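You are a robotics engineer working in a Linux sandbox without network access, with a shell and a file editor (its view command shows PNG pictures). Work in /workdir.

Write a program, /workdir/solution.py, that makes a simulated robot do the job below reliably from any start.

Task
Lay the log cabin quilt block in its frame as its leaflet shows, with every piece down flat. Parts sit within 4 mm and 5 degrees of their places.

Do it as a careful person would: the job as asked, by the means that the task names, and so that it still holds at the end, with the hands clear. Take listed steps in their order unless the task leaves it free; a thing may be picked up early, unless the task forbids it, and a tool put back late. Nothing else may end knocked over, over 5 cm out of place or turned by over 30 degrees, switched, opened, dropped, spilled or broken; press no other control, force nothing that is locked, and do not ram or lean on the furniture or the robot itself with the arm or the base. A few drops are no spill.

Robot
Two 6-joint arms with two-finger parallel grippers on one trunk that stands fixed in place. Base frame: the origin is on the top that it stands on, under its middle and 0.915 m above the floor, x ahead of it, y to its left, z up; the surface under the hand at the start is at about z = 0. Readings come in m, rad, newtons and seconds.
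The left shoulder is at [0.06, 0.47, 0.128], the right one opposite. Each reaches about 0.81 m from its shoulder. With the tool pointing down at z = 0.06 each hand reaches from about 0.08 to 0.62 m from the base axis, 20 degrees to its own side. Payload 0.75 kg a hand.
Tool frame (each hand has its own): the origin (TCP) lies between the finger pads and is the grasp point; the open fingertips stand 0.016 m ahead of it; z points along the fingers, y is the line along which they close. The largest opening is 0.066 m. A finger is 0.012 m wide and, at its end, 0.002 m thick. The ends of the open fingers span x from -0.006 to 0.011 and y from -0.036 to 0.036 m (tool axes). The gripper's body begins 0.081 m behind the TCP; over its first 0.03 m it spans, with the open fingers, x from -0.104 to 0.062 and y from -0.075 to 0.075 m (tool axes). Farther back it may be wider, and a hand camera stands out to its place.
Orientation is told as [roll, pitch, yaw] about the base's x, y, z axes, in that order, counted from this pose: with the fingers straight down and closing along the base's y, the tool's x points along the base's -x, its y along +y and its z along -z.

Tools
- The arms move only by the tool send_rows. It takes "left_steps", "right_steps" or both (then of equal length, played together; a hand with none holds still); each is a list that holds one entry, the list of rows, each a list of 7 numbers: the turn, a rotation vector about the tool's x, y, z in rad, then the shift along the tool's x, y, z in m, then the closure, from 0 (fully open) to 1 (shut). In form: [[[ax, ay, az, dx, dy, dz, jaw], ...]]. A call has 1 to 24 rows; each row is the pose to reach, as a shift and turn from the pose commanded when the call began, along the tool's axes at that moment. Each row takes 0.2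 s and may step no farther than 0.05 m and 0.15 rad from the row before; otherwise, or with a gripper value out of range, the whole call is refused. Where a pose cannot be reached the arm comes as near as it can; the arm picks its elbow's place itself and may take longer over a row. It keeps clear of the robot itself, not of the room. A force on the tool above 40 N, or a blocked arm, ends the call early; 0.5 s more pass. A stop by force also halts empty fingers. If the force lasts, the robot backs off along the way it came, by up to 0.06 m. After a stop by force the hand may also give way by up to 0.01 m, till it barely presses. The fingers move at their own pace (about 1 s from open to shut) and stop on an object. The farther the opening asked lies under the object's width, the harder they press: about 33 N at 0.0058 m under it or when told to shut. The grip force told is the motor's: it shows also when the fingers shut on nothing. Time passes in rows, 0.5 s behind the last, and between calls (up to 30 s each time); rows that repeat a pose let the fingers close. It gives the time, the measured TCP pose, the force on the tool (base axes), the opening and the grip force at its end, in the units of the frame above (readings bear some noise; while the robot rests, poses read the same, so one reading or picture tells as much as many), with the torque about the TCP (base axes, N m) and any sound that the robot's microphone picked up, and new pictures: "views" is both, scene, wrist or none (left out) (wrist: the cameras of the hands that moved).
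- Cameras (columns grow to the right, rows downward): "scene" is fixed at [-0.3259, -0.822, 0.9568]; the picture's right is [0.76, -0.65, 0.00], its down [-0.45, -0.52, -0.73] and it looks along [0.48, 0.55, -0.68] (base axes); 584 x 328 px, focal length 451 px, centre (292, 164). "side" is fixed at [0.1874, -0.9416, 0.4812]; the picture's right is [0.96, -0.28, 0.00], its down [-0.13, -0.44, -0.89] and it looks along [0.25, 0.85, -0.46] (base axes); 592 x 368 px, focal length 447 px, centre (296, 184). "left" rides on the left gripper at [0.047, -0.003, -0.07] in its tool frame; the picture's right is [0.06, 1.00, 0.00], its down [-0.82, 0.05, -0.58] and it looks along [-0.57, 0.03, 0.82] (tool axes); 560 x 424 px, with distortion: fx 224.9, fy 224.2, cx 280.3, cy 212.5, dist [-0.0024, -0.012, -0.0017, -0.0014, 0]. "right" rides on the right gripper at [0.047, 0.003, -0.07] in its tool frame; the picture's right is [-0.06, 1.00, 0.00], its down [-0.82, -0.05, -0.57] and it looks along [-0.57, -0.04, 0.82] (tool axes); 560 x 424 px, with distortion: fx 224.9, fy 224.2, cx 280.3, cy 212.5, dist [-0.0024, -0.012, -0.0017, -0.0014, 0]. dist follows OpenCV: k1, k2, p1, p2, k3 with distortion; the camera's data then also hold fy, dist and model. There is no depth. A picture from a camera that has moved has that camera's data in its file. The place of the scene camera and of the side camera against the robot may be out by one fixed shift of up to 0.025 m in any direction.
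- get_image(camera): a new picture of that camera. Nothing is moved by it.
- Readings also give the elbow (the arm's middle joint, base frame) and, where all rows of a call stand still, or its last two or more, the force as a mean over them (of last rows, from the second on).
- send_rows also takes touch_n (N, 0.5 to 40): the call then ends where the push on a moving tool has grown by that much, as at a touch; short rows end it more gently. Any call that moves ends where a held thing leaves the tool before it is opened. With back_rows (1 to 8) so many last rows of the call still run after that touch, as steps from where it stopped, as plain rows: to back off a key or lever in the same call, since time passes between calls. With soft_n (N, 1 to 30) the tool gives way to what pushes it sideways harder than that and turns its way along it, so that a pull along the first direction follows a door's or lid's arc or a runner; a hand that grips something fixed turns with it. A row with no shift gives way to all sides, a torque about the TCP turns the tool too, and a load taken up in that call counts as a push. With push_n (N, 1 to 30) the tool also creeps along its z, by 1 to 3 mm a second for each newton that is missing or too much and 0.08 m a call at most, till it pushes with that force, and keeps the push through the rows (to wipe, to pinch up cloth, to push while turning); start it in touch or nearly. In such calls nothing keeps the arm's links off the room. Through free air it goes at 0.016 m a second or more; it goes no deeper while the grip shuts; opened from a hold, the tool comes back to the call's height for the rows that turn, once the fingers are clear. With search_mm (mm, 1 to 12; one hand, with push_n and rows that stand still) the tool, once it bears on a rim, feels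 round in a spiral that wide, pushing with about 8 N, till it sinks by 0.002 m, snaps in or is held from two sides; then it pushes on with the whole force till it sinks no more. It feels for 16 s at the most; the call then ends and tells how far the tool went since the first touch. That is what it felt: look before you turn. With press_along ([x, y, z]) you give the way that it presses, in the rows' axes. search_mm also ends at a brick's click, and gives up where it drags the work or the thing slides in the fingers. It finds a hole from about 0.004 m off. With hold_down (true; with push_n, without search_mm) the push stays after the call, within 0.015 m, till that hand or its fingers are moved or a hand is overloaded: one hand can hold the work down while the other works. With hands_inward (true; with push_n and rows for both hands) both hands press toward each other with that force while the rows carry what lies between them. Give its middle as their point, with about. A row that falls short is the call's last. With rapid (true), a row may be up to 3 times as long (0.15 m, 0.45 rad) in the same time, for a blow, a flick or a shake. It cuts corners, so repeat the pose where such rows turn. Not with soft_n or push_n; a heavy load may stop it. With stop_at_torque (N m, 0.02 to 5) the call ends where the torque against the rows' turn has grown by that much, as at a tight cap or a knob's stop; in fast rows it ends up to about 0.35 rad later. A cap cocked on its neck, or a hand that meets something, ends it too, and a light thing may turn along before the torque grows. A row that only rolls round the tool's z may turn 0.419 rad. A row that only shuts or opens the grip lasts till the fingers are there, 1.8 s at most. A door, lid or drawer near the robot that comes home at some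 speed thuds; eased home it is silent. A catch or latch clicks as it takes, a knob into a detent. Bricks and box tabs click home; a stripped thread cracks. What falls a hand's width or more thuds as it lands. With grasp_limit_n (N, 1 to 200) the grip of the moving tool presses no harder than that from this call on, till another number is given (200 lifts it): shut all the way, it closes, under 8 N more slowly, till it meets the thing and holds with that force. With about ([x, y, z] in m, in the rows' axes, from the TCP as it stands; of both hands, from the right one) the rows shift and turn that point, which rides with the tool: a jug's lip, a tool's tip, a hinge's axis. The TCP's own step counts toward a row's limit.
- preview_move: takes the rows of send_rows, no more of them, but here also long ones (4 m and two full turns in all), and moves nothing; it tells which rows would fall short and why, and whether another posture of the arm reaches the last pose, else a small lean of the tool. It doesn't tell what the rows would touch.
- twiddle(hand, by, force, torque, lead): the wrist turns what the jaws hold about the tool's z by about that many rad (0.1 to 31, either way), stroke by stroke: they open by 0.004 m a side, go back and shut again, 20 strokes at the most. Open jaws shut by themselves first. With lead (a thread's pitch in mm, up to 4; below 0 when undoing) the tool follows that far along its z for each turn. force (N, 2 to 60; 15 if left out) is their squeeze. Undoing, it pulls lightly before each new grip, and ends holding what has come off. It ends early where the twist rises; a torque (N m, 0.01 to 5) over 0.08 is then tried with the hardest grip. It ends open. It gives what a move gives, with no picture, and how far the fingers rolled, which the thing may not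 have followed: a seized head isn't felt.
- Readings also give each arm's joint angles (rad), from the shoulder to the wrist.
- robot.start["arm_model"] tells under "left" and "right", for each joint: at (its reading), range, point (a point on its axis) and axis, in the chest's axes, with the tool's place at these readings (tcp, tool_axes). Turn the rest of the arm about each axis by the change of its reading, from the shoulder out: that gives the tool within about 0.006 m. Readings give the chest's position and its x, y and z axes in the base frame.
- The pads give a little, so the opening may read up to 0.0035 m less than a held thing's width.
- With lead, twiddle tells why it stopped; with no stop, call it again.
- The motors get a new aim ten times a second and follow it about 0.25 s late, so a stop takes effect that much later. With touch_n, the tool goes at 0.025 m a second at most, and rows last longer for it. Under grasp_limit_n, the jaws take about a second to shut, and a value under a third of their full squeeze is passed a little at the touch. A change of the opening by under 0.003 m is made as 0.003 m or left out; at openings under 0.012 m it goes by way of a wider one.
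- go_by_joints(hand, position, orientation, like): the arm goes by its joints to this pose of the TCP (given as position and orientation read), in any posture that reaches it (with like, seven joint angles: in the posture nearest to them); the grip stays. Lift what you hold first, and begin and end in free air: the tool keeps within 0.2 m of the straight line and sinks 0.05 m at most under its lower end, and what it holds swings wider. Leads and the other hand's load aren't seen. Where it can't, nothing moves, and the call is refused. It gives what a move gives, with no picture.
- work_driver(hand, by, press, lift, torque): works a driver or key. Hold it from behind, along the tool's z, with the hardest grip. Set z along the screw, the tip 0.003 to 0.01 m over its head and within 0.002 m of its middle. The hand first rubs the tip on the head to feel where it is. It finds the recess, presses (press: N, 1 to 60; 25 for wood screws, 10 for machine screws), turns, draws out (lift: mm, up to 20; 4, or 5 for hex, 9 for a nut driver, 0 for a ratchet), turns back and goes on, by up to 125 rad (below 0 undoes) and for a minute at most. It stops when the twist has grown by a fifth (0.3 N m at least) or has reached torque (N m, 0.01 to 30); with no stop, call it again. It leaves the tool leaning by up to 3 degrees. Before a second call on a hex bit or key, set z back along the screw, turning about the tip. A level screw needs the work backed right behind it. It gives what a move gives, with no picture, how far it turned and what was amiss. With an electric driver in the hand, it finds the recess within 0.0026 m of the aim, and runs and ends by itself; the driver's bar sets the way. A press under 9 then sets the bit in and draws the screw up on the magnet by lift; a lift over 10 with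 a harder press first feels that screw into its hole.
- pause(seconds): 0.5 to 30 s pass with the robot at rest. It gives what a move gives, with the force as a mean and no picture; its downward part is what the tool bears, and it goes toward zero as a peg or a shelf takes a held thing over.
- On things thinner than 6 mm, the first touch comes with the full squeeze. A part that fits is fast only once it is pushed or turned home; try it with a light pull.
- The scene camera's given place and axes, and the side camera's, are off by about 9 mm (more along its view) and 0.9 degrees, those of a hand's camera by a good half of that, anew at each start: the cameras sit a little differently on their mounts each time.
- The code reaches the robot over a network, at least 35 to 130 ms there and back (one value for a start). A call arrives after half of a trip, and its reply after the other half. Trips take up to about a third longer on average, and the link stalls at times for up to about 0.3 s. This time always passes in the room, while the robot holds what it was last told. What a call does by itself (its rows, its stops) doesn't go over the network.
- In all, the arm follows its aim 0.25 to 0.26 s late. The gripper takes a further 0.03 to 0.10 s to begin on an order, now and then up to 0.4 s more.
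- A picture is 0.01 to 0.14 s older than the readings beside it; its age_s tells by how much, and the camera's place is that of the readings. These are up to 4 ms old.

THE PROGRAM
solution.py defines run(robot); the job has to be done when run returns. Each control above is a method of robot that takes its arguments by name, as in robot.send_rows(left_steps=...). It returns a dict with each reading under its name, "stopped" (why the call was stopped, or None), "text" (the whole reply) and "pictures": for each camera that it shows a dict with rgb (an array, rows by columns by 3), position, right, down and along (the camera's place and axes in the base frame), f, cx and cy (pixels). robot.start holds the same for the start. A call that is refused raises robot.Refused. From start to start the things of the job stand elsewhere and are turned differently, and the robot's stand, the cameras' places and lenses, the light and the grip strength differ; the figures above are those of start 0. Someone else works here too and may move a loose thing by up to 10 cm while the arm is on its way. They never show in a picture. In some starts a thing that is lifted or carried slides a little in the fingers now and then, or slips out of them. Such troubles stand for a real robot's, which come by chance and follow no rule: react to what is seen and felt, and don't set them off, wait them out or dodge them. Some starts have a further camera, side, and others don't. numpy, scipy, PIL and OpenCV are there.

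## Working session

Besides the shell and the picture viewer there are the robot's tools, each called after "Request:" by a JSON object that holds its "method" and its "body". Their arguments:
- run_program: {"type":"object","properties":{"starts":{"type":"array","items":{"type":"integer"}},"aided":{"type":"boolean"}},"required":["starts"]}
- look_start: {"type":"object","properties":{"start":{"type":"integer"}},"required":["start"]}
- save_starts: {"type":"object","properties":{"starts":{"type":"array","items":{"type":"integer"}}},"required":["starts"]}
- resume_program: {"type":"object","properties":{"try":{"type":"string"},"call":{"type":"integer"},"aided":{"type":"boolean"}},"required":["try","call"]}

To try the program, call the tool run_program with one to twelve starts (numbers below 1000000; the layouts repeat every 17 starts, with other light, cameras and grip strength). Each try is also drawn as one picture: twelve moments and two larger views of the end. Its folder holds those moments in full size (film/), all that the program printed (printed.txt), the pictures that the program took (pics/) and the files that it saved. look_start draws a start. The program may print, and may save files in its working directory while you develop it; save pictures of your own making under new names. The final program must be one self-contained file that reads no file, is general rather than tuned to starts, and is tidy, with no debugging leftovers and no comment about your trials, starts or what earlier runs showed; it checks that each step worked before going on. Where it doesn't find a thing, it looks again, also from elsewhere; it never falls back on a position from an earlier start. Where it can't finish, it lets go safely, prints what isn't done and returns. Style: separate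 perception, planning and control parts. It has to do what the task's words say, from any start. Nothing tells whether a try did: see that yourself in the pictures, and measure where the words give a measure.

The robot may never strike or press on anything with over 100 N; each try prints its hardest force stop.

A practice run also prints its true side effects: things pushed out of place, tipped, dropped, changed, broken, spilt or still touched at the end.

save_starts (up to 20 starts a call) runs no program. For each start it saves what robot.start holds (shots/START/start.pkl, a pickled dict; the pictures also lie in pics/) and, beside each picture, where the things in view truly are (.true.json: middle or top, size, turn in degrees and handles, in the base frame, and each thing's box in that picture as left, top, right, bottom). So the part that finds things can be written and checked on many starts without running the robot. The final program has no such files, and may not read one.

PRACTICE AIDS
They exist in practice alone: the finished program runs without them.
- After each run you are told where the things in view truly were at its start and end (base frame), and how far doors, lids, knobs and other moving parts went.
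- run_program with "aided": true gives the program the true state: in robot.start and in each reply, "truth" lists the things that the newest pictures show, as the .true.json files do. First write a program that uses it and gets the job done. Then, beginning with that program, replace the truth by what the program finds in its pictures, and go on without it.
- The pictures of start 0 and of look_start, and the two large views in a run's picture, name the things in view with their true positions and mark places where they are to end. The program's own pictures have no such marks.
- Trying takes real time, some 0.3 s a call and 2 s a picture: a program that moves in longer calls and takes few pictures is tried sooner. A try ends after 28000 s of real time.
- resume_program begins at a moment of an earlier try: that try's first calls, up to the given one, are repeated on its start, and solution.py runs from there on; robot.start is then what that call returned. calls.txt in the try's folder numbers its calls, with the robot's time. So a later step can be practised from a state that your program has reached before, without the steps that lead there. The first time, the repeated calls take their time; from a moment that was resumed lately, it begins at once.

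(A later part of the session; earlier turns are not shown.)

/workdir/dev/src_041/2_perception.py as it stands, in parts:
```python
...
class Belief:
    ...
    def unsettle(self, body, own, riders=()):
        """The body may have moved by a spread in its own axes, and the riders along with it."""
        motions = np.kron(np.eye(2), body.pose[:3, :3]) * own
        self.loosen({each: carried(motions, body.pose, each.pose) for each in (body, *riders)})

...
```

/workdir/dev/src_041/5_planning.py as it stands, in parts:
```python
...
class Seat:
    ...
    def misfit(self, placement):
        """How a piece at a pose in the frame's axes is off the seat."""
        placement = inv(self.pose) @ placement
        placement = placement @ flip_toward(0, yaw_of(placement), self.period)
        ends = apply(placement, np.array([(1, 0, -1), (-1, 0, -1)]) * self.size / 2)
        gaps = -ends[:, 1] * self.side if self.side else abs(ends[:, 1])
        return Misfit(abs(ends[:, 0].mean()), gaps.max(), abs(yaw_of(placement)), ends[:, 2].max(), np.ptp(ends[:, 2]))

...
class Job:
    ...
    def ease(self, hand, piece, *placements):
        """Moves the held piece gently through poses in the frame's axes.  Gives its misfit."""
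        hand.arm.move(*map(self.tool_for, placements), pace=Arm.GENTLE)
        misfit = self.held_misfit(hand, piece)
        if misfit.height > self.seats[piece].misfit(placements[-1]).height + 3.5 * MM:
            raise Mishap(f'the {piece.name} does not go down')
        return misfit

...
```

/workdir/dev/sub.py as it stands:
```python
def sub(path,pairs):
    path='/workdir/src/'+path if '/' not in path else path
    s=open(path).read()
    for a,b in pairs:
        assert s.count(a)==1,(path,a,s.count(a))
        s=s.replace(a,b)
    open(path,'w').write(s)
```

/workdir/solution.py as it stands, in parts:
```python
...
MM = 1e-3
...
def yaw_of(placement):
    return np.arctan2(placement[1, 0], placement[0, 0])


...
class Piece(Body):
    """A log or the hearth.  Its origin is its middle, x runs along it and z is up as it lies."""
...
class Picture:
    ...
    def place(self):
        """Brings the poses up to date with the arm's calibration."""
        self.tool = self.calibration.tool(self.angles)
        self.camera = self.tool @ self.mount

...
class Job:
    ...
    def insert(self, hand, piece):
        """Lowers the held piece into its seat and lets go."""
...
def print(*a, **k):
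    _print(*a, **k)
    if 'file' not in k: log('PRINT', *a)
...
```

```bash
cd /workdir && export OMP_NUM_THREADS=1 && python3 - <<'E'
exec(open('/workdir/dev/sub.py').read())
sub('5_planning.py',[("""        if misfit.height > self.seats[piece].misfit(placements[-1]).height + 3.5 * MM:
            raise Mishap""","""        if misfit.height > self.seats[piece].misfit(placements[-1]).height + 3.5 * MM:
            self.scene.unsettle(self.scene.frame, 3 * self.JOLT)
            raise Mishap""")])
E
ls dev/extra.py 2>/dev/null; dev/build.sh final && awk 'length>120' solution.py | wc -l; grep -n -i -E "open\(|pickle|import os|import json|truth|aided|debug|TODO|start [0-9]|trial|run [0-9]" solution.py; python3 -m pyflakes solution.py 2>&1 | head; sed -n 275,300p src/2_perception.py; timeout 500 python3 dev/smoke.py 041_start331 2>&1 | tail -8
```

```text
dev/extra.py
2031 solution.py
0
python3.13: No module named pyflakes
    middle = evidence.shape[1] // 2
    rows = np.arange(len(evidence)) * evidence.shape[1]
    mean, covariance = np.zeros(len(offset)), np.eye(len(offset)) * 1.5
    best = mean
    for blur in (5, 4, 3, 2, 1.5, 1):
        smooth = gaussian_filter1d(evidence, blur, axis=1)
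        smooth[:, [0, -1]] = 0
        steps = random.multivariate_normal(mean, covariance + 1e-6 * np.eye(len(mean)), 1200)
        steps[0], steps[1] = 0, best
        columns = np.clip(steps @ jacobian.T / PROFILE_STEP + middle + 0.5, 0, 2 * middle).astype(int)
        merit = 80 * smooth.ravel()[columns + rows] @ weights / weights.sum() - 0.5 * ((steps + offset) ** 2).sum(1)
        elite = steps[np.argsort(-merit)[:50]]
        best, mean, covariance = elite[0], elite.mean(0), 1.5 * np.atleast_2d(np.cov(elite.T))
    return best


class Support(namedtuple('Support', 'length edges ends colour')):
    @property
    def merit(self):
        return self.edges + 0.3 * self.colour + 0.1 * sum(self.ends)

    def confirms(self, ends, share):
        """The picture shows a piece there, with at least so many ends and that share of its edges."""
        return (self.length > 60 and self.edges > share and self.colour > share - 0.15
                and sum(end > 0.35 for end in self.ends) >= ends and min(self.ends, default=1) > 0.12)

The quilt block is laid.
/tmp/tmp2blxasik 406 406
```

Request:
{"method": "run_program", "body": {"starts": [343,344,345,346,347,348,349,350,351,352,353,354]}}

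```text
start 343: the program ran to its end; ended at 761 s after 408 calls; force stops 0; side effects: none; picture: runs/042_start343/film.png
truly, at the start (base frame, m): quilt block frame middle [0.291, -0.122, 0.012], turned -89.0 degrees; long blue log middle [0.243, 0.31, 0.013], turned 10.0 degrees; short blue log middle [0.262, 0.131, 0.013], turned 10.0 degrees; long pink log middle [0.274, 0.194, 0.013], turned 10.0 degrees; short pink log middle [0.293, 0.258, 0.013], turned 10.0 degrees; long purple log middle [0.371, -0.507, 0.017], turned -6.0 degrees; short purple log middle [0.295, -0.318, 0.017], turned -6.0 degrees; long yellow log middle [0.394, -0.389, 0.017], turned -6.0 degrees; short yellow log middle [0.269, -0.436, 0.017], turned -6.0 degrees; long green log middle [0.401, -0.45, 0.021], turned -6.0 degrees; short green log middle [0.264, -0.375, 0.021], turned -6.0 degrees; long cream log middle [0.425, -0.332, 0.021], turned -6.0 degrees; short cream log middle [0.163, 0.235, 0.021], turned 10.0 degrees; red hearth square middle [0.239, -0.493, 0.025], turned -6.0 degrees; short log tray middle [0.338, -0.416, 0.007], turned -96.0 degrees; long log tray middle [0.259, 0.218, 0.007], turned -80.0 degrees
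truly, at the end (base frame, m): quilt block frame middle [0.291, -0.122, 0.012], turned -89.0 degrees; long blue log middle [0.29, -0.034, 0.024], turned 1.0 degrees; short blue log middle [0.203, -0.136, 0.024], turned 91.0 degrees; long pink log middle [0.305, -0.21, 0.024], turned 1.0 degrees; short pink log middle [0.38, -0.121, 0.024], turned 91.0 degrees; long purple log middle [0.291, -0.059, 0.028], turned 1.0 degrees; short purple log middle [0.228, -0.136, 0.028], turned 91.0 degrees; long yellow log middle [0.305, -0.186, 0.028], turned 1.0 degrees; short yellow log middle [0.355, -0.121, 0.028], turned 91.0 degrees; long green log middle [0.291, -0.083, 0.032], turned 1.0 degrees; short green log middle [0.252, -0.136, 0.032], turned 91.0 degrees; long cream log middle [0.304, -0.161, 0.032], turned 1.0 degrees; short cream log middle [0.33, -0.123, 0.032], turned 91.0 degrees; red hearth square middle [0.293, -0.123, 0.036], turned 0.0 degrees; long log tray middle [0.259, 0.218, 0.007], turned -80.0 degrees; short log tray middle [0.338, -0.416, 0.007], turned -96.0 degrees
truly, parts that move: first island drawer slides from 0 (shut) to 400 (open) mm: 0 at the start, 0 to 0 on the way, 0 at the end; second island drawer slides from 0 (shut) to 400 (open) mm: 0 at the start, 0 to 0 on the way, 0 at the end
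The quilt block is laid.

start 344: the program ran to its end; ended at 735 s after 413 calls; force stops 0; side effects: none; picture: runs/042_start344/film.png
truly, at the start (base frame, m): quilt block frame middle [0.244, -0.083, 0.012], turned -96.0 degrees; long blue log middle [0.267, 0.321, 0.013], turned 0.0 degrees; short blue log middle [0.256, 0.141, 0.013], turned 0.0 degrees; long pink log middle [0.278, 0.201, 0.013], turned 0.0 degrees; short pink log middle [0.308, 0.261, 0.013], turned 0.0 degrees; long purple log middle [0.383, -0.482, 0.017], turned 10.0 degrees; short purple log middle [0.258, -0.321, 0.017], turned 10.0 degrees; long yellow log middle [0.373, -0.362, 0.017], turned 10.0 degrees; short yellow log middle [0.266, -0.442, 0.017], turned 10.0 degrees; long green log middle [0.396, -0.419, 0.021], turned 10.0 degrees; short green log middle [0.244, -0.384, 0.021], turned 10.0 degrees; long cream log middle [0.387, -0.299, 0.021], turned 10.0 degrees; short cream log middle [0.176, 0.26, 0.021], turned 0.0 degrees; red hearth square middle [0.252, -0.505, 0.025], turned 10.0 degrees; long log tray middle [0.268, 0.228, 0.007], turned -90.0 degrees; cocoa packet middle [0.511, -0.034, 0.01], turned -98.0 degrees
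truly, at the end (base frame, m): quilt block frame middle [0.244, -0.083, 0.012], turned -97.0 degrees; long blue log middle [0.254, 0.005, 0.024], turned -7.0 degrees; short blue log middle [0.155, -0.085, 0.024], turned 83.0 degrees; long pink log middle [0.247, -0.172, 0.024], turned -7.0 degrees; short pink log middle [0.332, -0.092, 0.024], turned 83.0 degrees; long purple log middle [0.251, -0.02, 0.028], turned -7.0 degrees; short purple log middle [0.179, -0.087, 0.028], turned 83.0 degrees; long yellow log middle [0.248, -0.148, 0.028], turned -7.0 degrees; short yellow log middle [0.307, -0.089, 0.028], turned 83.0 degrees; long green log middle [0.249, -0.044, 0.032], turned -6.0 degrees; short green log middle [0.204, -0.091, 0.032], turned 83.0 degrees; long cream log middle [0.252, -0.123, 0.032], turned -6.0 degrees; short cream log middle [0.282, -0.088, 0.032], turned 84.0 degrees; red hearth square middle [0.243, -0.082, 0.036], turned -6.0 degrees; long log tray middle [0.268, 0.228, 0.007], turned -90.0 degrees; short log tray middle [0.326, -0.404, 0.007], turned -80.0 degrees
truly, parts that move: second island drawer slides from 0 (shut) to 400 (open) mm: 0 at the start, 0 to 0 on the way, 0 at the end
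Mishap: the short purple log is not where it was.
Mishap: an end of the short purple log is caught on the wall.
The quilt block is laid.

start 345: the program ran to its end; ended at 758 s after 418 calls; force stops 0; side effects: none; picture: runs/042_start345/film.png
truly, at the start (base frame, m): quilt block frame middle [0.27, -0.075, 0.012], turned -89.0 degrees; long blue log middle [0.237, 0.292, 0.013], turned 3.0 degrees; short blue log middle [0.234, 0.111, 0.013], turned 3.0 degrees; long pink log middle [0.253, 0.173, 0.013], turned 3.0 degrees; short pink log middle [0.28, 0.234, 0.013], turned 3.0 degrees; long purple log middle [0.387, -0.445, 0.017], turned 1.0 degrees; short purple log middle [0.286, -0.267, 0.017], turned 1.0 degrees; long yellow log middle [0.394, -0.324, 0.017], turned 1.0 degrees; short yellow log middle [0.276, -0.387, 0.017], turned 1.0 degrees; long green log middle [0.408, -0.384, 0.021], turned 1.0 degrees; short green log middle [0.263, -0.328, 0.021], turned 1.0 degrees; long cream log middle [0.417, -0.264, 0.021], turned 1.0 degrees; short cream log middle [0.148, 0.227, 0.021], turned 3.0 degrees; red hearth square middle [0.254, -0.448, 0.025], turned 1.0 degrees; sugar packet middle [0.52, 0.031, 0.01], turned -98.0 degrees; long log tray middle [0.242, 0.199, 0.007], turned -87.0 degrees
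truly, at the end (base frame, m): quilt block frame middle [0.27, -0.074, 0.012], turned -89.0 degrees; long blue log middle [0.269, 0.014, 0.024], turned 1.0 degrees; short blue log middle [0.182, -0.088, 0.024], turned 91.0 degrees; long pink log middle [0.284, -0.162, 0.024], turned 1.0 degrees; short pink log middle [0.359, -0.072, 0.024], turned 91.0 degrees; long purple log middle [0.27, -0.01, 0.028], turned 1.0 degrees; short purple log middle [0.207, -0.087, 0.028], turned 91.0 degrees; long yellow log middle [0.283, -0.138, 0.028], turned 1.0 degrees; short yellow log middle [0.334, -0.074, 0.028], turned 91.0 degrees; long green log middle [0.271, -0.035, 0.032], turned 1.0 degrees; short green log middle [0.231, -0.087, 0.032], turned 91.0 degrees; long cream log middle [0.283, -0.113, 0.032], turned 1.0 degrees; short cream log middle [0.309, -0.073, 0.032], turned 91.0 degrees; red hearth square middle [0.27, -0.075, 0.036], turned 1.0 degrees; long log tray middle [0.242, 0.199, 0.007], turned -87.0 degrees; short log tray middle [0.341, -0.359, 0.007], turned -89.0 degrees
Mishap: the long blue log is not where it was.
The quilt block is laid.

start 346: the program ran to its end; ended at 703 s after 402 calls; force stops 0; side effects: none; picture: runs/042_start346/film.png
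truly, at the start (base frame, m): quilt block frame middle [0.262, -0.09, 0.012], turned 10.0 degrees; long blue log middle [0.275, 0.294, 0.013], turned 1.0 degrees; short blue log middle [0.266, 0.114, 0.013], turned 1.0 degrees; long pink log middle [0.287, 0.174, 0.013], turned 1.0 degrees; short pink log middle [0.316, 0.234, 0.013], turned 1.0 degrees; long purple log middle [0.405, -0.491, 0.017], turned 10.0 degrees; short purple log middle [0.278, -0.331, 0.017], turned 10.0 degrees; long yellow log middle [0.393, -0.372, 0.017], turned 10.0 degrees; short yellow log middle [0.287, -0.452, 0.017], turned 10.0 degrees; long green log middle [0.417, -0.428, 0.021], turned 10.0 degrees; short green log middle [0.264, -0.395, 0.021], turned 10.0 degrees; long cream log middle [0.407, -0.308, 0.021], turned 10.0 degrees; short cream log middle [0.184, 0.232, 0.021], turned 1.0 degrees; red hearth square middle [0.274, -0.515, 0.025], turned 10.0 degrees; short log tray middle [0.347, -0.413, 0.007], turned -80.0 degrees; long log tray middle [0.276, 0.201, 0.007], turned -89.0 degrees
truly, at the end (base frame, m): quilt block frame middle [0.262, -0.09, 0.012], turned 10.0 degrees; long blue log middle [0.247, -0.003, 0.024], turned 10.0 degrees; short blue log middle [0.178, -0.118, 0.024], turned 100.0 degrees; long pink log middle [0.289, -0.175, 0.024], turned 10.0 degrees; short pink log middle [0.349, -0.075, 0.024], turned 100.0 degrees; long purple log middle [0.251, -0.027, 0.028], turned 10.0 degrees; short purple log middle [0.202, -0.115, 0.028], turned 100.0 degrees; long yellow log middle [0.284, -0.151, 0.028], turned 10.0 degrees; short yellow log middle [0.325, -0.078, 0.028], turned 100.0 degrees; long green log middle [0.256, -0.052, 0.032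], turned 10.0 degrees; short green log middle [0.226, -0.11, 0.032], turned 100.0 degrees; long cream log middle [0.28, -0.127, 0.032], turned 10.0 degrees; short cream log middle [0.301, -0.084, 0.032], turned 100.0 degrees; red hearth square middle [0.261, -0.092, 0.036], turned 10.0 degrees; long log tray middle [0.276, 0.201, 0.007], turned -89.0 degrees; short log tray middle [0.347, -0.413, 0.007], turned -80.0 degrees
truly, parts that move: first island drawer slides from 0 (shut) to 400 (open) mm: 0 at the start, 0 to 0 on the way, 0 at the end; second island drawer slides from 0 (shut) to 400 (open) mm: 0 at the start, 0 to 0 on the way, 0 at the end
The quilt block is laid.

start 347: the program ran to its end; ended at 762 s after 399 calls; force stops 0; side effects: none; picture: runs/042_start347/film.png
truly, at the start (base frame, m): quilt block frame middle [0.246, -0.075, 0.012], turned -92.0 degrees; long blue log middle [0.279, 0.321, 0.013], turned -5.0 degrees; short blue log middle [0.252, 0.142, 0.013], turned -5.0 degrees; long pink log middle [0.279, 0.2, 0.013], turned -5.0 degrees; short pink log middle [0.314, 0.258, 0.013], turned -5.0 degrees; long purple log middle [0.357, -0.482, 0.017], turned -12.0 degrees; short purple log middle [0.3, -0.286, 0.017], turned -12.0 degrees; long yellow log middle [0.391, -0.366, 0.017], turned -12.0 degrees; short yellow log middle [0.263, -0.401, 0.017], turned -12.0 degrees; long green log middle [0.392, -0.428, 0.021], turned -12.0 degrees; short green log middle [0.263, -0.34, 0.021], turned -12.0 degrees; long cream log middle [0.428, -0.313, 0.021], turned -12.0 degrees; short cream log middle [0.182, 0.268, 0.021], turned -5.0 degrees; red hearth square middle [0.227, -0.455, 0.025],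 turned -12.0 degrees; sugar packet middle [0.52, 0.031, 0.01], turned -98.0 degrees; cocoa packet middle [0.511, -0.034, 0.01], turned -98.0 degrees
truly, at the end (base frame, m): quilt block frame middle [0.246, -0.075, 0.012], turned -92.0 degrees; long blue log middle [0.25, 0.013, 0.024], turned -2.0 degrees; short blue log middle [0.157, -0.084, 0.024], turned 88.0 degrees; long pink log middle [0.255, -0.164, 0.024], turned -2.0 degrees; short pink log middle [0.334, -0.078, 0.024], turned 88.0 degrees; long purple log middle [0.248, -0.011, 0.028], turned -2.0 degrees; short purple log middle [0.182, -0.085, 0.028], turned 88.0 degrees; long yellow log middle [0.256, -0.139, 0.028], turned -2.0 degrees; short yellow log middle [0.309, -0.078, 0.028], turned 88.0 degrees; long green log middle [0.248, -0.036, 0.032], turned -2.0 degrees; short green log middle [0.206, -0.087, 0.032], turned 88.0 degrees; long cream log middle [0.257, -0.115, 0.032], turned -2.0 degrees; short cream log middle [0.285, -0.076, 0.032], turned 87.0 degrees; red hearth square middle [0.247, -0.075, 0.036], turned -3.0 degrees; long log tray middle [0.271, 0.228, 0.007], turned -95.0 degrees; short log tray middle [0.333, -0.388, 0.007], turned -102.0 degrees
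The quilt block is laid.

start 348: the program ran to its end; ended at 726 s after 414 calls; force stops 0; side effects: none; picture: runs/042_start348/film.png
truly, at the start (base frame, m): quilt block frame middle [0.24, -0.078, 0.012], turned -94.0 degrees; long blue log middle [0.28, 0.31, 0.013], turned 1.0 degrees; short blue log middle [0.272, 0.13, 0.013], turned 1.0 degrees; long pink log middle [0.293, 0.19, 0.013], turned 1.0 degrees; short pink log middle [0.322, 0.251, 0.013], turned 1.0 degrees; long purple log middle [0.394, -0.46, 0.017], turned 18.0 degrees; short purple log middle [0.247, -0.319, 0.017], turned 18.0 degrees; long yellow log middle [0.366, -0.343, 0.017], turned 18.0 degrees; short yellow log middle [0.272, -0.437, 0.017], turned 18.0 degrees; long green log middle [0.397, -0.396, 0.021], turned 18.0 degrees; short green log middle [0.242, -0.384, 0.021], turned 18.0 degrees; long cream log middle [0.371, -0.278, 0.021], turned 18.0 degrees; short cream log middle [0.19, 0.248, 0.021], turned 1.0 degrees; red hearth square middle [0.268, -0.502, 0.025], turned 18.0 degrees; long log tray middle [0.282, 0.217, 0.007], turned -89.0 degrees; short log tray middle [0.326, -0.391, 0.007], turned -72.0 degrees
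truly, at the end (base frame, m): quilt block frame middle [0.24, -0.078, 0.012], turned -95.0 degrees; long blue log middle [0.247, 0.01, 0.024], turned -5.0 degrees; short blue log middle [0.151, -0.082, 0.024], turned 85.0 degrees; long pink log middle [0.246, -0.167, 0.024], turned -5.0 degrees; short pink log middle [0.328, -0.085, 0.024], turned 85.0 degrees; long purple log middle [0.246, -0.014, 0.028], turned -5.0 degrees; short purple log middle [0.175, -0.085, 0.028], turned 85.0 degrees; long yellow log middle [0.246, -0.142, 0.028], turned -5.0 degrees; short yellow log middle [0.303, -0.082, 0.028], turned 85.0 degrees; long green log middle [0.243, -0.039, 0.032], turned -5.0 degrees; short green log middle [0.2, -0.087, 0.032], turned 86.0 degrees; long cream log middle [0.249, -0.118, 0.032], turned -5.0 degrees; short cream log middle [0.279, -0.08, 0.032], turned 86.0 degrees; red hearth square middle [0.238, -0.078, 0.036], turned -4.0 degrees; short log tray middle [0.326, -0.391, 0.007], turned -72.0 degrees; long log tray middle [0.282, 0.217, 0.007], turned -89.0 degrees
truly, parts that move: first island drawer slides from 0 (shut) to 400 (open) mm: 0 at the start, 0 to 0 on the way, 0 at the end; second island drawer slides from 0 (shut) to 400 (open) mm: 0 at the start, 0 to 0 on the way, 0 at the end
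Mishap: the right arm stopped: stopped in row 7 (right hand): the held thing left the tool; the commanded pose is now the measured one.
The quilt block is laid.

start 349: the program ran to its end; ended at 766 s after 421 calls; force stops 0; side effects: none; picture: runs/042_start349/film.png
truly, at the start (base frame, m): quilt block frame middle [0.243, -0.129, 0.012], turned 7.0 degrees; long blue log middle [0.246, 0.292, 0.013], turned 1.0 degrees; short blue log middle [0.237, 0.112, 0.013], turned 1.0 degrees; long pink log middle [0.258, 0.172, 0.013], turned 1.0 degrees; short pink log middle [0.287, 0.233, 0.013], turned 1.0 degrees; long purple log middle [0.356, -0.507, 0.017], turned 3.0 degrees; short purple log middle [0.252, -0.332, 0.017], turned 3.0 degrees; long yellow log middle [0.361, -0.387, 0.017], turned 3.0 degrees; short yellow log middle [0.245, -0.452, 0.017], turned 3.0 degrees; long green log middle [0.377, -0.446, 0.021], turned 3.0 degrees; short green log middle [0.23, -0.393, 0.021], turned 3.0 degrees; long cream log middle [0.383, -0.326, 0.021], turned 3.0 degrees; short cream log middle [0.155, 0.23, 0.021], turned 1.0 degrees; red hearth square middle [0.224, -0.513, 0.025], turned 3.0 degrees; short log tray middle [0.31, -0.422, 0.007], turned -87.0 degrees; long log tray middle [0.248, 0.199, 0.007], turned -89.0 degrees
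truly, at the end (base frame, m): quilt block frame middle [0.243, -0.129, 0.012], turned 7.0 degrees; long blue log middle [0.232, -0.041, 0.024], turned 7.0 degrees; short blue log middle [0.157, -0.151, 0.024], turned 97.0 degrees; long pink log middle [0.267, -0.214, 0.024], turned 7.0 degrees; short pink log middle [0.33, -0.116, 0.024], turned 97.0 degrees; long purple log middle [0.235, -0.065, 0.028], turned 7.0 degrees; short purple log middle [0.181, -0.149, 0.028], turned 97.0 degrees; long yellow log middle [0.263, -0.19, 0.028], turned 7.0 degrees; short yellow log middle [0.306, -0.12, 0.028], turned 97.0 degrees; long green log middle [0.238, -0.09, 0.032], turned 7.0 degrees; short green log middle [0.205, -0.145, 0.032], turned 97.0 degrees; long cream log middle [0.261, -0.166, 0.032], turned 7.0 degrees; short cream log middle [0.282, -0.124, 0.032], turned 98.0 degrees; red hearth square middle [0.242, -0.128, 0.036], turned 7.0 degrees; long log tray middle [0.248, 0.199, 0.007], turned -89.0 degrees; short log tray middle [0.31, -0.422, 0.007], turned -87.0 degrees
truly, parts that move: first island drawer slides from 0 (shut) to 400 (open) mm: 0 at the start, 0 to 0 on the way, 0 at the end; second island drawer slides from 0 (shut) to 400 (open) mm: 0 at the start, 0 to 0 on the way, 0 at the end; third island drawer slides from 0 (shut) to 400 (open) mm: 0 at the start, 0 to 0 on the way, 0 at the end
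Mishap: the short green log does not go down.
Mishap: the right arm stopped: stopped in row 9 (right hand): the held thing left the tool; the commanded pose is now the measured one.
The quilt block is laid.

start 350: the program ran to its end; ended at 735 s after 425 calls; force stops 0; side effects: none; picture: runs/042_start350/film.png
truly, at the start (base frame, m): quilt block frame middle [0.219, -0.059, 0.012], turned -179.0 degrees; long blue log middle [0.26, 0.327, 0.013], turned -8.0 degrees; short blue log middle [0.223, 0.15, 0.013], turned -8.0 degrees; long pink log middle [0.253, 0.206, 0.013], turned -8.0 degrees; short pink log middle [0.292, 0.262, 0.013], turned -8.0 degrees; long purple log middle [0.378, -0.422, 0.017], turned 1.0 degrees; short purple log middle [0.28, -0.243, 0.017], turned 1.0 degrees; long yellow log middle [0.387, -0.302, 0.017], turned 1.0 degrees; short yellow log middle [0.268, -0.363, 0.017], turned 1.0 degrees; long green log middle [0.4, -0.362, 0.021], turned 1.0 degrees; short green log middle [0.256, -0.303, 0.021], turned 1.0 degrees; long cream log middle [0.411, -0.242, 0.021], turned 1.0 degrees; short cream log middle [0.161, 0.28, 0.021], turned -8.0 degrees; red hearth square middle [0.245, -0.424, 0.025], turned 1.0 degrees; sugar packet middle [0.52, 0.081, 0.01], turned -98.0 degrees; cocoa packet middle [0.511, 0.016, 0.01], turned -98.0 degrees
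truly, at the end (base frame, m): quilt block frame middle [0.219, -0.058, 0.012], turned -180.0 degrees; long blue log middle [0.219, 0.031, 0.024], turned 0.0 degrees; short blue log middle [0.131, -0.07, 0.024], turned 90.0 degrees; long pink log middle [0.232, -0.146, 0.024], turned 0.0 degrees; short pink log middle [0.307, -0.056, 0.024], turned 90.0 degrees; long purple log middle [0.219, 0.006, 0.028], turned 0.0 degrees; short purple log middle [0.155, -0.069, 0.028], turned 90.0 degrees; long yellow log middle [0.232, -0.121, 0.028], turned 0.0 degrees; short yellow log middle [0.283, -0.057, 0.028], turned 90.0 degrees; long green log middle [0.217, -0.018, 0.032], turned 1.0 degrees; short green log middle [0.18, -0.07, 0.032], turned 90.0 degrees; long cream log middle [0.232, -0.097, 0.032], turned 1.0 degrees; short cream log middle [0.258, -0.058, 0.032], turned 90.0 degrees; red hearth square middle [0.217, -0.057, 0.036], turned 0.0 degrees; long log tray middle [0.247, 0.234, 0.007], turned -98.0 degrees; short log tray middle [0.334, -0.336, 0.007], turned -89.0 degrees
truly, parts that move: first island drawer slides from 0 (shut) to 400 (open) mm: 0 at the start, 0 to 0 on the way, 0 at the end; second island drawer slides from 0 (shut) to 400 (open) mm: 0 at the start, 0 to 0 on the way, 0 at the end
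Mishap: the right arm stopped: stopped in row 8 (right hand): the held thing left the tool; the commanded pose is now the measured one.
The quilt block is laid.

start 351: the program ran to its end; ended at 662 s after 393 calls; force stops 0; side effects: none; picture: runs/042_start351/film.png
truly, at the start (base frame, m): quilt block frame middle [0.226, -0.076, 0.012], turned -93.0 degrees; long blue log middle [0.252, 0.3, 0.013], turned -5.0 degrees; short blue log middle [0.223, 0.122, 0.013], turned -5.0 degrees; long pink log middle [0.251, 0.18, 0.013], turned -5.0 degrees; short pink log middle [0.286, 0.237, 0.013], turned -5.0 degrees; long purple log middle [0.393, -0.462, 0.017], turned 23.0 degrees; short purple log middle [0.235, -0.333, 0.017], turned 23.0 degrees; long yellow log middle [0.356, -0.347, 0.017], turned 23.0 degrees; short yellow log middle [0.269, -0.449, 0.017], turned 23.0 degrees; long green log middle [0.391, -0.398, 0.021], turned 23.0 degrees; short green log middle [0.235, -0.398, 0.021], turned 23.0 degrees; long cream log middle [0.355, -0.282, 0.021], turned 23.0 degrees; short cream log middle [0.155, 0.249, 0.021], turned -5.0 degrees; red hearth square middle [0.271, -0.514, 0.025], turned 23.0 degrees; short log tray middle [0.32, -0.398, 0.007], turned -67.0 degrees; long log tray middle [0.243, 0.208, 0.007], turned -95.0 degrees
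truly, at the end (base frame, m): quilt block frame middle [0.226, -0.076, 0.012], turned -93.0 degrees; long blue log middle [0.23, 0.012, 0.024], turned -3.0 degrees; short blue log middle [0.137, -0.084, 0.024], turned 87.0 degrees; long pink log middle [0.234, -0.165, 0.024], turned -3.0 degrees; short pink log middle [0.314, -0.08, 0.024], turned 87.0 degrees; long purple log middle [0.23, -0.013, 0.028], turned -3.0 degrees; short purple log middle [0.161, -0.085, 0.028], turned 87.0 degrees; long yellow log middle [0.234, -0.141, 0.028], turned -3.0 degrees; short yellow log middle [0.289, -0.08, 0.028], turned 87.0 degrees; long green log middle [0.227, -0.037, 0.032], turned -3.0 degrees; short green log middle [0.186, -0.087, 0.032], turned 87.0 degrees; long cream log middle [0.236, -0.116, 0.032], turned -3.0 degrees; short cream log middle [0.265, -0.079, 0.032], turned 87.0 degrees; red hearth square middle [0.225, -0.077, 0.036], turned -3.0 degrees; long log tray middle [0.243, 0.208, 0.007], turned -95.0 degrees; short log tray middle [0.32, -0.398, 0.007], turned -67.0 degrees
truly, parts that move: first island drawer slides from 0 (shut) to 400 (open) mm: 0 at the start, 0 to 0 on the way, 0 at the end; second island drawer slides from 0 (shut) to 400 (open) mm: 0 at the start, 0 to 0 on the way, 0 at the end
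The quilt block is laid.

start 352: the program ran to its end; ended at 689 s after 402 calls; force stops 0; side effects: none; picture: runs/042_start352/film.png
truly, at the start (base frame, m): quilt block frame middle [0.283, -0.09, 0.012], turned -101.0 degrees; long blue log middle [0.291, 0.309, 0.013], turned -8.0 degrees; short blue log middle [0.255, 0.132, 0.013], turned -8.0 degrees; long pink log middle [0.285, 0.189, 0.013], turned -8.0 degrees; short pink log middle [0.323, 0.244, 0.013], turned -8.0 degrees; long purple log middle [0.349, -0.489, 0.017], turned -1.0 degrees; short purple log middle [0.256, -0.307, 0.017], turned -1.0 degrees; long yellow log middle [0.361, -0.369, 0.017], turned -1.0 degrees; short yellow log middle [0.241, -0.427, 0.017], turned -1.0 degrees; long green log middle [0.373, -0.429, 0.021], turned -1.0 degrees; short green log middle [0.23, -0.367, 0.021], turned -1.0 degrees; long cream log middle [0.387, -0.309, 0.021], turned -1.0 degrees; short cream log middle [0.192, 0.262, 0.021], turned -8.0 degrees; red hearth square middle [0.216, -0.487, 0.025], turned -1.0 degrees; long log tray middle [0.279, 0.217, 0.007], turned -98.0 degrees; cocoa packet middle [0.511, -0.034, 0.01], turned -98.0 degrees
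truly, at the end (base frame, m): quilt block frame middle [0.284, -0.09, 0.012], turned -101.0 degrees; long blue log middle [0.301, -0.003, 0.024], turned -11.0 degrees; short blue log middle [0.195, -0.084, 0.024], turned 79.0 degrees; long pink log middle [0.279, -0.179, 0.024], turned -11.0 degrees; short pink log middle [0.37, -0.106, 0.024], turned 79.0 degrees; long purple log middle [0.297, -0.027, 0.028], turned -11.0 degrees; short purple log middle [0.218, -0.09, 0.028], turned 79.0 degrees; long yellow log middle [0.283, -0.154, 0.028], turned -11.0 degrees; short yellow log middle [0.346, -0.102, 0.028], turned 79.0 degrees; long green log middle [0.292, -0.051, 0.032], turned -11.0 degrees; short green log middle [0.242, -0.096, 0.032], turned 79.0 degrees; long cream log middle [0.288, -0.13, 0.032], turned -11.0 degrees; short cream log middle [0.322, -0.098, 0.032], turned 79.0 degrees; red hearth square middle [0.282, -0.09, 0.036], turned -11.0 degrees; short log tray middle [0.307, -0.401, 0.007], turned -91.0 degrees; long log tray middle [0.279, 0.217, 0.007], turned -98.0 degrees
Mishap: the long yellow log does not go down.
Mishap: the short cream log is not where it was.
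The quilt block is laid.

start 353: the program ran to its end; ended at 869 s after 464 calls; force stops 0; side effects: none; picture: runs/042_start353/film.png
truly, at the start (base frame, m): quilt block frame middle [0.294, -0.08, 0.012], turned -92.0 degrees; long blue log middle [0.26, 0.294, 0.013], turned 7.0 degrees; short blue log middle [0.269, 0.114, 0.013], turned 7.0 degrees; long pink log middle [0.284, 0.176, 0.013], turned 7.0 degrees; short pink log middle [0.307, 0.239, 0.013], turned 7.0 degrees; long purple log middle [0.345, -0.452, 0.017], turned 1.0 degrees; short purple log middle [0.244, -0.274, 0.017], turned 1.0 degrees; long yellow log middle [0.352, -0.332, 0.017], turned 1.0 degrees; short yellow log middle [0.234, -0.395, 0.017], turned 1.0 degrees; long green log middle [0.366, -0.391, 0.021], turned 1.0 degrees; short green log middle [0.221, -0.335, 0.021], turned 1.0 degrees; long cream log middle [0.375, -0.271, 0.021], turned 1.0 degrees; short cream log middle [0.176, 0.224, 0.021], turned 7.0 degrees; red hearth square middle [0.212, -0.455, 0.025], turned 1.0 degrees; long log tray middle [0.271, 0.202, 0.007], turned -83.0 degrees; sugar packet middle [0.52, 0.031, 0.01], turned -98.0 degrees
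truly, at the end (base frame, m): quilt block frame middle [0.294, -0.08, 0.012], turned -92.0 degrees; long blue log middle [0.297, 0.008, 0.024], turned -2.0 degrees; short blue log middle [0.205, -0.091, 0.024], turned 88.0 degrees; long pink log middle [0.304, -0.169, 0.024], turned -2.0 degrees; short pink log middle [0.382, -0.081, 0.024], turned 88.0 degrees; long purple log middle [0.297, -0.016, 0.028], turned -2.0 degrees; short purple log middle [0.23, -0.09, 0.028], turned 88.0 degrees; long yellow log middle [0.303, -0.144, 0.028], turned -2.0 degrees; short yellow log middle [0.357, -0.081, 0.028], turned 88.0 degrees; long green log middle [0.295, -0.041, 0.032], turned -2.0 degrees; short green log middle [0.254, -0.093, 0.032], turned 88.0 degrees; long cream log middle [0.304, -0.119, 0.032], turned -2.0 degrees; short cream log middle [0.333, -0.081, 0.032], turned 88.0 degrees; red hearth square middle [0.292, -0.081, 0.036], turned -1.0 degrees; short log tray middle [0.3, -0.366, 0.007], turned -89.0 degrees; long log tray middle [0.271, 0.202, 0.007], turned -83.0 degrees
truly, parts that move: first island drawer slides from 0 (shut) to 400 (open) mm: 0 at the start, 0 to 0 on the way, 0 at the end; second island drawer slides from 0 (shut) to 400 (open) mm: 0 at the start, 0 to 0 on the way, 0 at the end
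Mishap: the right arm stopped: stopped in row 9 (right hand): the held thing left the tool; the commanded pose is now the measured one.
The quilt block is laid.

start 354: the program ran to its end; ended at 649 s after 386 calls; force stops 0; side effects: none; picture: runs/042_start354/film.png
truly, at the start (base frame, m): quilt block frame middle [0.247, -0.1, 0.012], turned 169.0 degrees; long blue log middle [0.255, 0.301, 0.013], turned -11.0 degrees; short blue log middle [0.21, 0.127, 0.013], turned -11.0 degrees; long pink log middle [0.243, 0.182, 0.013], turned -11.0 degrees; short pink log middle [0.283, 0.235, 0.013], turned -11.0 degrees; long purple log middle [0.382, -0.486, 0.017], turned 7.0 degrees; short purple log middle [0.265, -0.319, 0.017], turned 7.0 degrees; long yellow log middle [0.377, -0.365, 0.017], turned 7.0 degrees; short yellow log middle [0.266, -0.439, 0.017], turned 7.0 degrees; long green log middle [0.397, -0.423, 0.021], turned 7.0 degrees; short green log middle [0.247, -0.381, 0.021], turned 7.0 degrees; long cream log middle [0.395, -0.303, 0.021], turned 7.0 degrees; short cream log middle [0.154, 0.26, 0.021], turned -11.0 degrees; red hearth square middle [0.25, -0.502, 0.025], turned 7.0 degrees; long log tray middle [0.238, 0.21, 0.007], turned -101.0 degrees; cocoa packet middle [0.511, -0.034, 0.01], turned -98.0 degrees
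truly, at the end (base frame, m): quilt block frame middle [0.247, -0.1, 0.012], turned 169.0 degrees; long blue log middle [0.264, -0.014, 0.024], turned -11.0 degrees; short blue log middle [0.158, -0.097, 0.024], turned 79.0 degrees; long pink log middle [0.243, -0.189, 0.024], turned -11.0 degrees; short pink log middle [0.334, -0.117, 0.024], turned 79.0 degrees; long purple log middle [0.259, -0.038, 0.028], turned -11.0 degrees; short purple log middle [0.182, -0.1, 0.028], turned 79.0 degrees; long yellow log middle [0.247, -0.165, 0.028], turned -11.0 degrees; short yellow log middle [0.31, -0.114, 0.028], turned 79.0 degrees; long green log middle [0.255, -0.062, 0.032], turned -11.0 degrees; short green log middle [0.206, -0.106, 0.032], turned 79.0 degrees; long cream log middle [0.252, -0.141, 0.032], turned -11.0 degrees; short cream log middle [0.285, -0.109, 0.032], turned 79.0 degrees; red hearth square middle [0.245, -0.102, 0.036], turned -12.0 degrees; long log tray middle [0.238, 0.21, 0.007], turned -101.0 degrees; short log tray middle [0.329, -0.405, 0.007], turned -83.0 degrees
truly, parts that move: first island drawer slides from 0 (shut) to 400 (open) mm: 0 at the start, 0 to 0 on the way, 0 at the end; second island drawer slides from 0 (shut) to 400 (open) mm: 0 at the start, 0 to 0 on the way, 0 at the end
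The quilt block is laid.
```

```bash
cd /workdir && cat src/[0-9]_*.py | cmp - solution.py && echo "solution.py is the final build" && ls runs/042_start343 && cat > /tmp/chk.py <<'E'
import numpy as np
# true end poses as reported by run_program: frame, then the 13 pieces in leaflet order (x mm, y mm, z mm, yaw)
D={
343:"291 -122 12 -89;290 -34 24 1;203 -136 24 91;305 -210 24 1;380 -121 24 91;291 -59 28 1;228 -136 28 91;305 -186 28 1;355 -121 28 91;291 -83 32 1;252 -136 32 91;304 -161 32 1;330 -123 32 91;293 -123 36 0",
344:"244 -83 12 -97;254 5 24 -7;155 -85 24 83;247 -172 24 -7;332 -92 24 83;251 -20 28 -7;179 -87 28 83;248 -148 28 -7;307 -89 28 83;249 -44 32 -6;204 -91 32 83;252 -123 32 -6;282 -88 32 84;243 -82 36 -6",
345:"270 -74 12 -89;269 14 24 1;182 -88 24 91;284 -162 24 1;359 -72 24 91;270 -10 28 1;207 -87 28 91;283 -138 28 1;334 -74 28 91;271 -35 32 1;231 -87 32 91;283 -113 32 1;309 -73 32 91;270 -75 36 1",
346:"262 -90 12 10;247 -3 24 10;178 -118 24 100;289 -175 24 10;349 -75 24 100;251 -27 28 10;202 -115 28 100;284 -151 28 10;325 -78 28 100;256 -52 32 10;226 -110 32 100;280 -127 32 10;301 -84 32 100;261 -92 36 10",
347:"246 -75 12 -92;250 13 24 -2;157 -84 24 88;255 -164 24 -2;334 -78 24 88;248 -11 28 -2;182 -85 28 88;256 -139 28 -2;309 -78 28 88;248 -36 32 -2;206 -87 32 88;257 -115 32 -2;285 -76 32 87;247 -75 36 -3",
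348:"240 -78 12 -95;247 10 24 -5;151 -82 24 85;246 -167 24 -5;328 -85 24 85;246 -14 28 -5;175 -85 28 85;246 -142 28 -5;303 -82 28 85;243 -39 32 -5;200 -87 32 86;249 -118 32 -5;279 -80 32 86;238 -78 36 -4",
349:"243 -129 12 7;232 -41 24 7;157 -151 24 97;267 -214 24 7;330 -116 24 97;235 -65 28 7;181 -149 28 97;263 -190 28 7;306 -120 28 97;238 -90 32 7;205 -145 32 97;261 -166 32 7;282 -124 32 98;242 -128 36 7",
350:"219 -58 12 -180;219 31 24 0;131 -70 24 90;232 -146 24 0;307 -56 24 90;219 6 28 0;155 -69 28 90;232 -121 28 0;283 -57 28 90;217 -18 32 1;180 -70 32 90;232 -97 32 1;258 -58 32 90;217 -57 36 0",
351:"226 -76 12 -93;230 12 24 -3;137 -84 24 87;234 -165 24 -3;314 -80 24 87;230 -13 28 -3;161 -85 28 87;234 -141 28 -3;289 -80 28 87;227 -37 32 -3;186 -87 32 87;236 -116 32 -3;265 -79 32 87;225 -77 36 -3",
352:"284 -90 12 -101;301 -3 24 -11;195 -84 24 79;279 -179 24 -11;370 -106 24 79;297 -27 28 -11;218 -90 28 79;283 -154 28 -11;346 -102 28 79;292 -51 32 -11;242 -96 32 79;288 -130 32 -11;322 -98 32 79;282 -90 36 -11",
353:"294 -80 12 -92;297 8 24 -2;205 -91 24 88;304 -169 24 -2;382 -81 24 88;297 -16 28 -2;230 -90 28 88;303 -144 28 -2;357 -81 28 88;295 -41 32 -2;254 -93 32 88;304 -119 32 -2;333 -81 32 88;292 -81 36 -1",
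354:"247 -100 12 169;264 -14 24 -11;158 -97 24 79;243 -189 24 -11;334 -117 24 79;259 -38 28 -11;182 -100 28 79;247 -165 28 -11;310 -114 28 79;255 -62 32 -11;206 -106 32 79;252 -141 32 -11;285 -109 32 79;245 -102 36 -12"}
import sys; sys.dont_write_bytecode=True; sys.path.insert(0,'/workdir')
import solution as S
P=[S.Piece(e) for e in S.PATTERN]
for k,v in D.items():
    a=np.array([r.split() for r in v.split(';')],float); f=a[0]; y=(f[3]+45)%90-45
    R=np.array([[np.cos(y*S.DEG),-np.sin(y*S.DEG)],[np.sin(y*S.DEG),np.cos(y*S.DEG)]])
    e=[np.linalg.norm((r[:2]-f[:2])@R-p.place[:2,3]*1e3) for r,p in zip(a[1:],P)]
    z=[abs(r[2]-p.place[2,3]*1e3) for r,p in zip(a[1:],P)]
    t=[abs((r[3]-y-S.yaw_of(p.place)/S.DEG+90)%180-90) for r,p in zip(a[1:],P)]
    print(k,'worst place %.1f mm (%s), height %.1f mm, turn %.0f deg'%(max(e),P[int(np.argmax(e))].name,max(z),max(t)))
E
python3 /tmp/chk.py
```

```text
solution.py is the final build
calls.txt
film
film.png
pics
printed.txt
solution.py
343 worst place 2.2 mm (short cream log), height 0.5 mm, turn 1 deg
344 worst place 2.0 mm (short pink log), height 0.5 mm, turn 1 deg
345 worst place 2.2 mm (long green log), height 0.5 mm, turn 0 deg
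346 worst place 2.4 mm (long cream log), height 0.5 mm, turn 0 deg
347 worst place 2.2 mm (short green log), height 0.5 mm, turn 1 deg
348 worst place 2.1 mm (short cream log), height 0.5 mm, turn 1 deg
349 worst place 2.5 mm (short green log), height 0.5 mm, turn 1 deg
350 worst place 3.2 mm (long green log), height 0.5 mm, turn 1 deg
351 worst place 2.3 mm (long yellow log), height 0.5 mm, turn 0 deg
352 worst place 2.9 mm (short green log), height 0.5 mm, turn 0 deg
353 worst place 2.8 mm (short green log), height 0.5 mm, turn 1 deg
354 worst place 2.8 mm (red hearth square), height 0.5 mm, turn 1 deg
```

View /workdir/runs/042_start353/film.png

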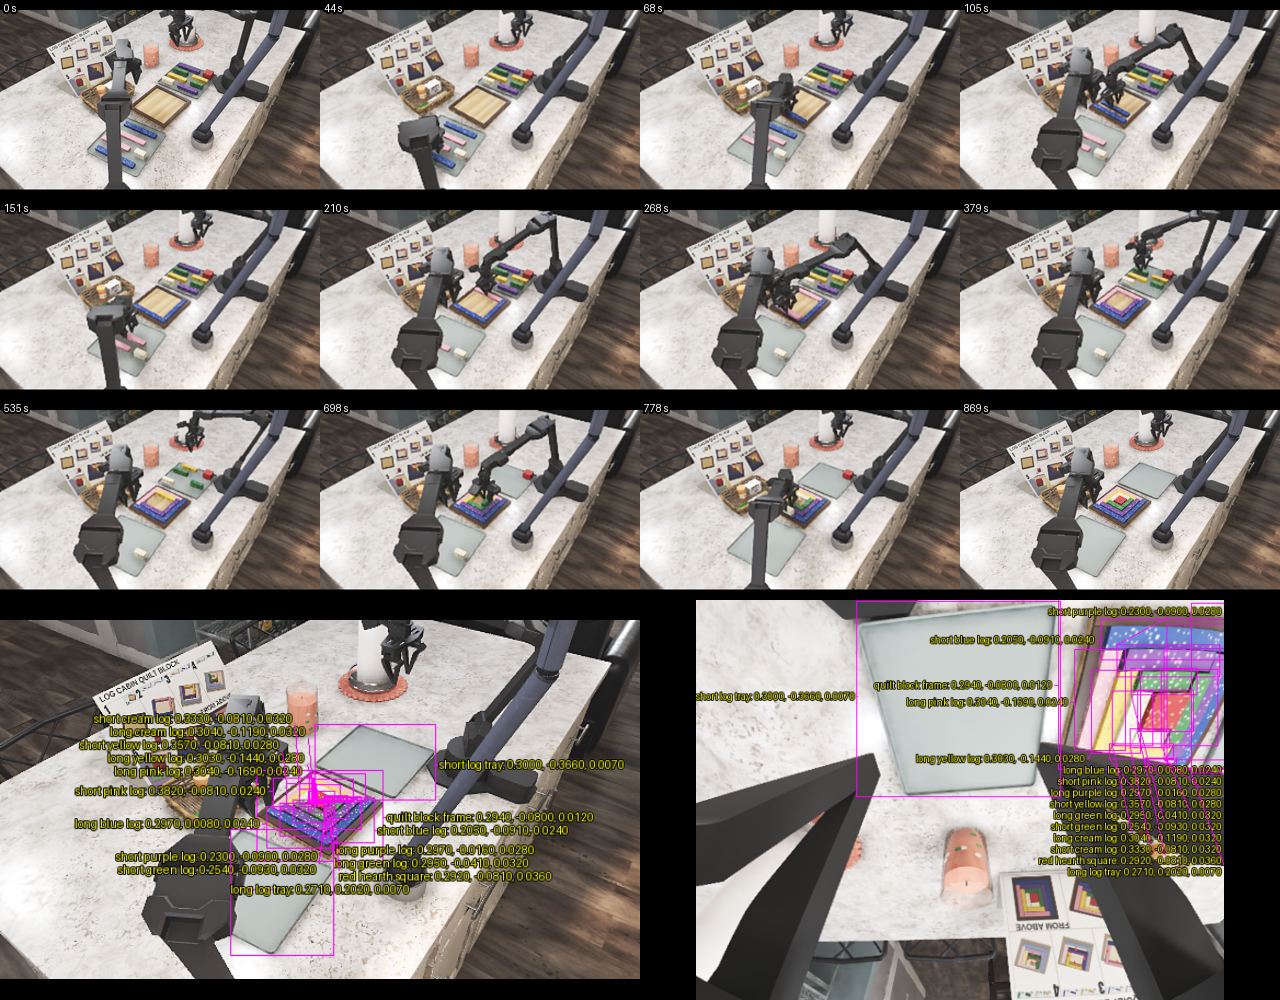

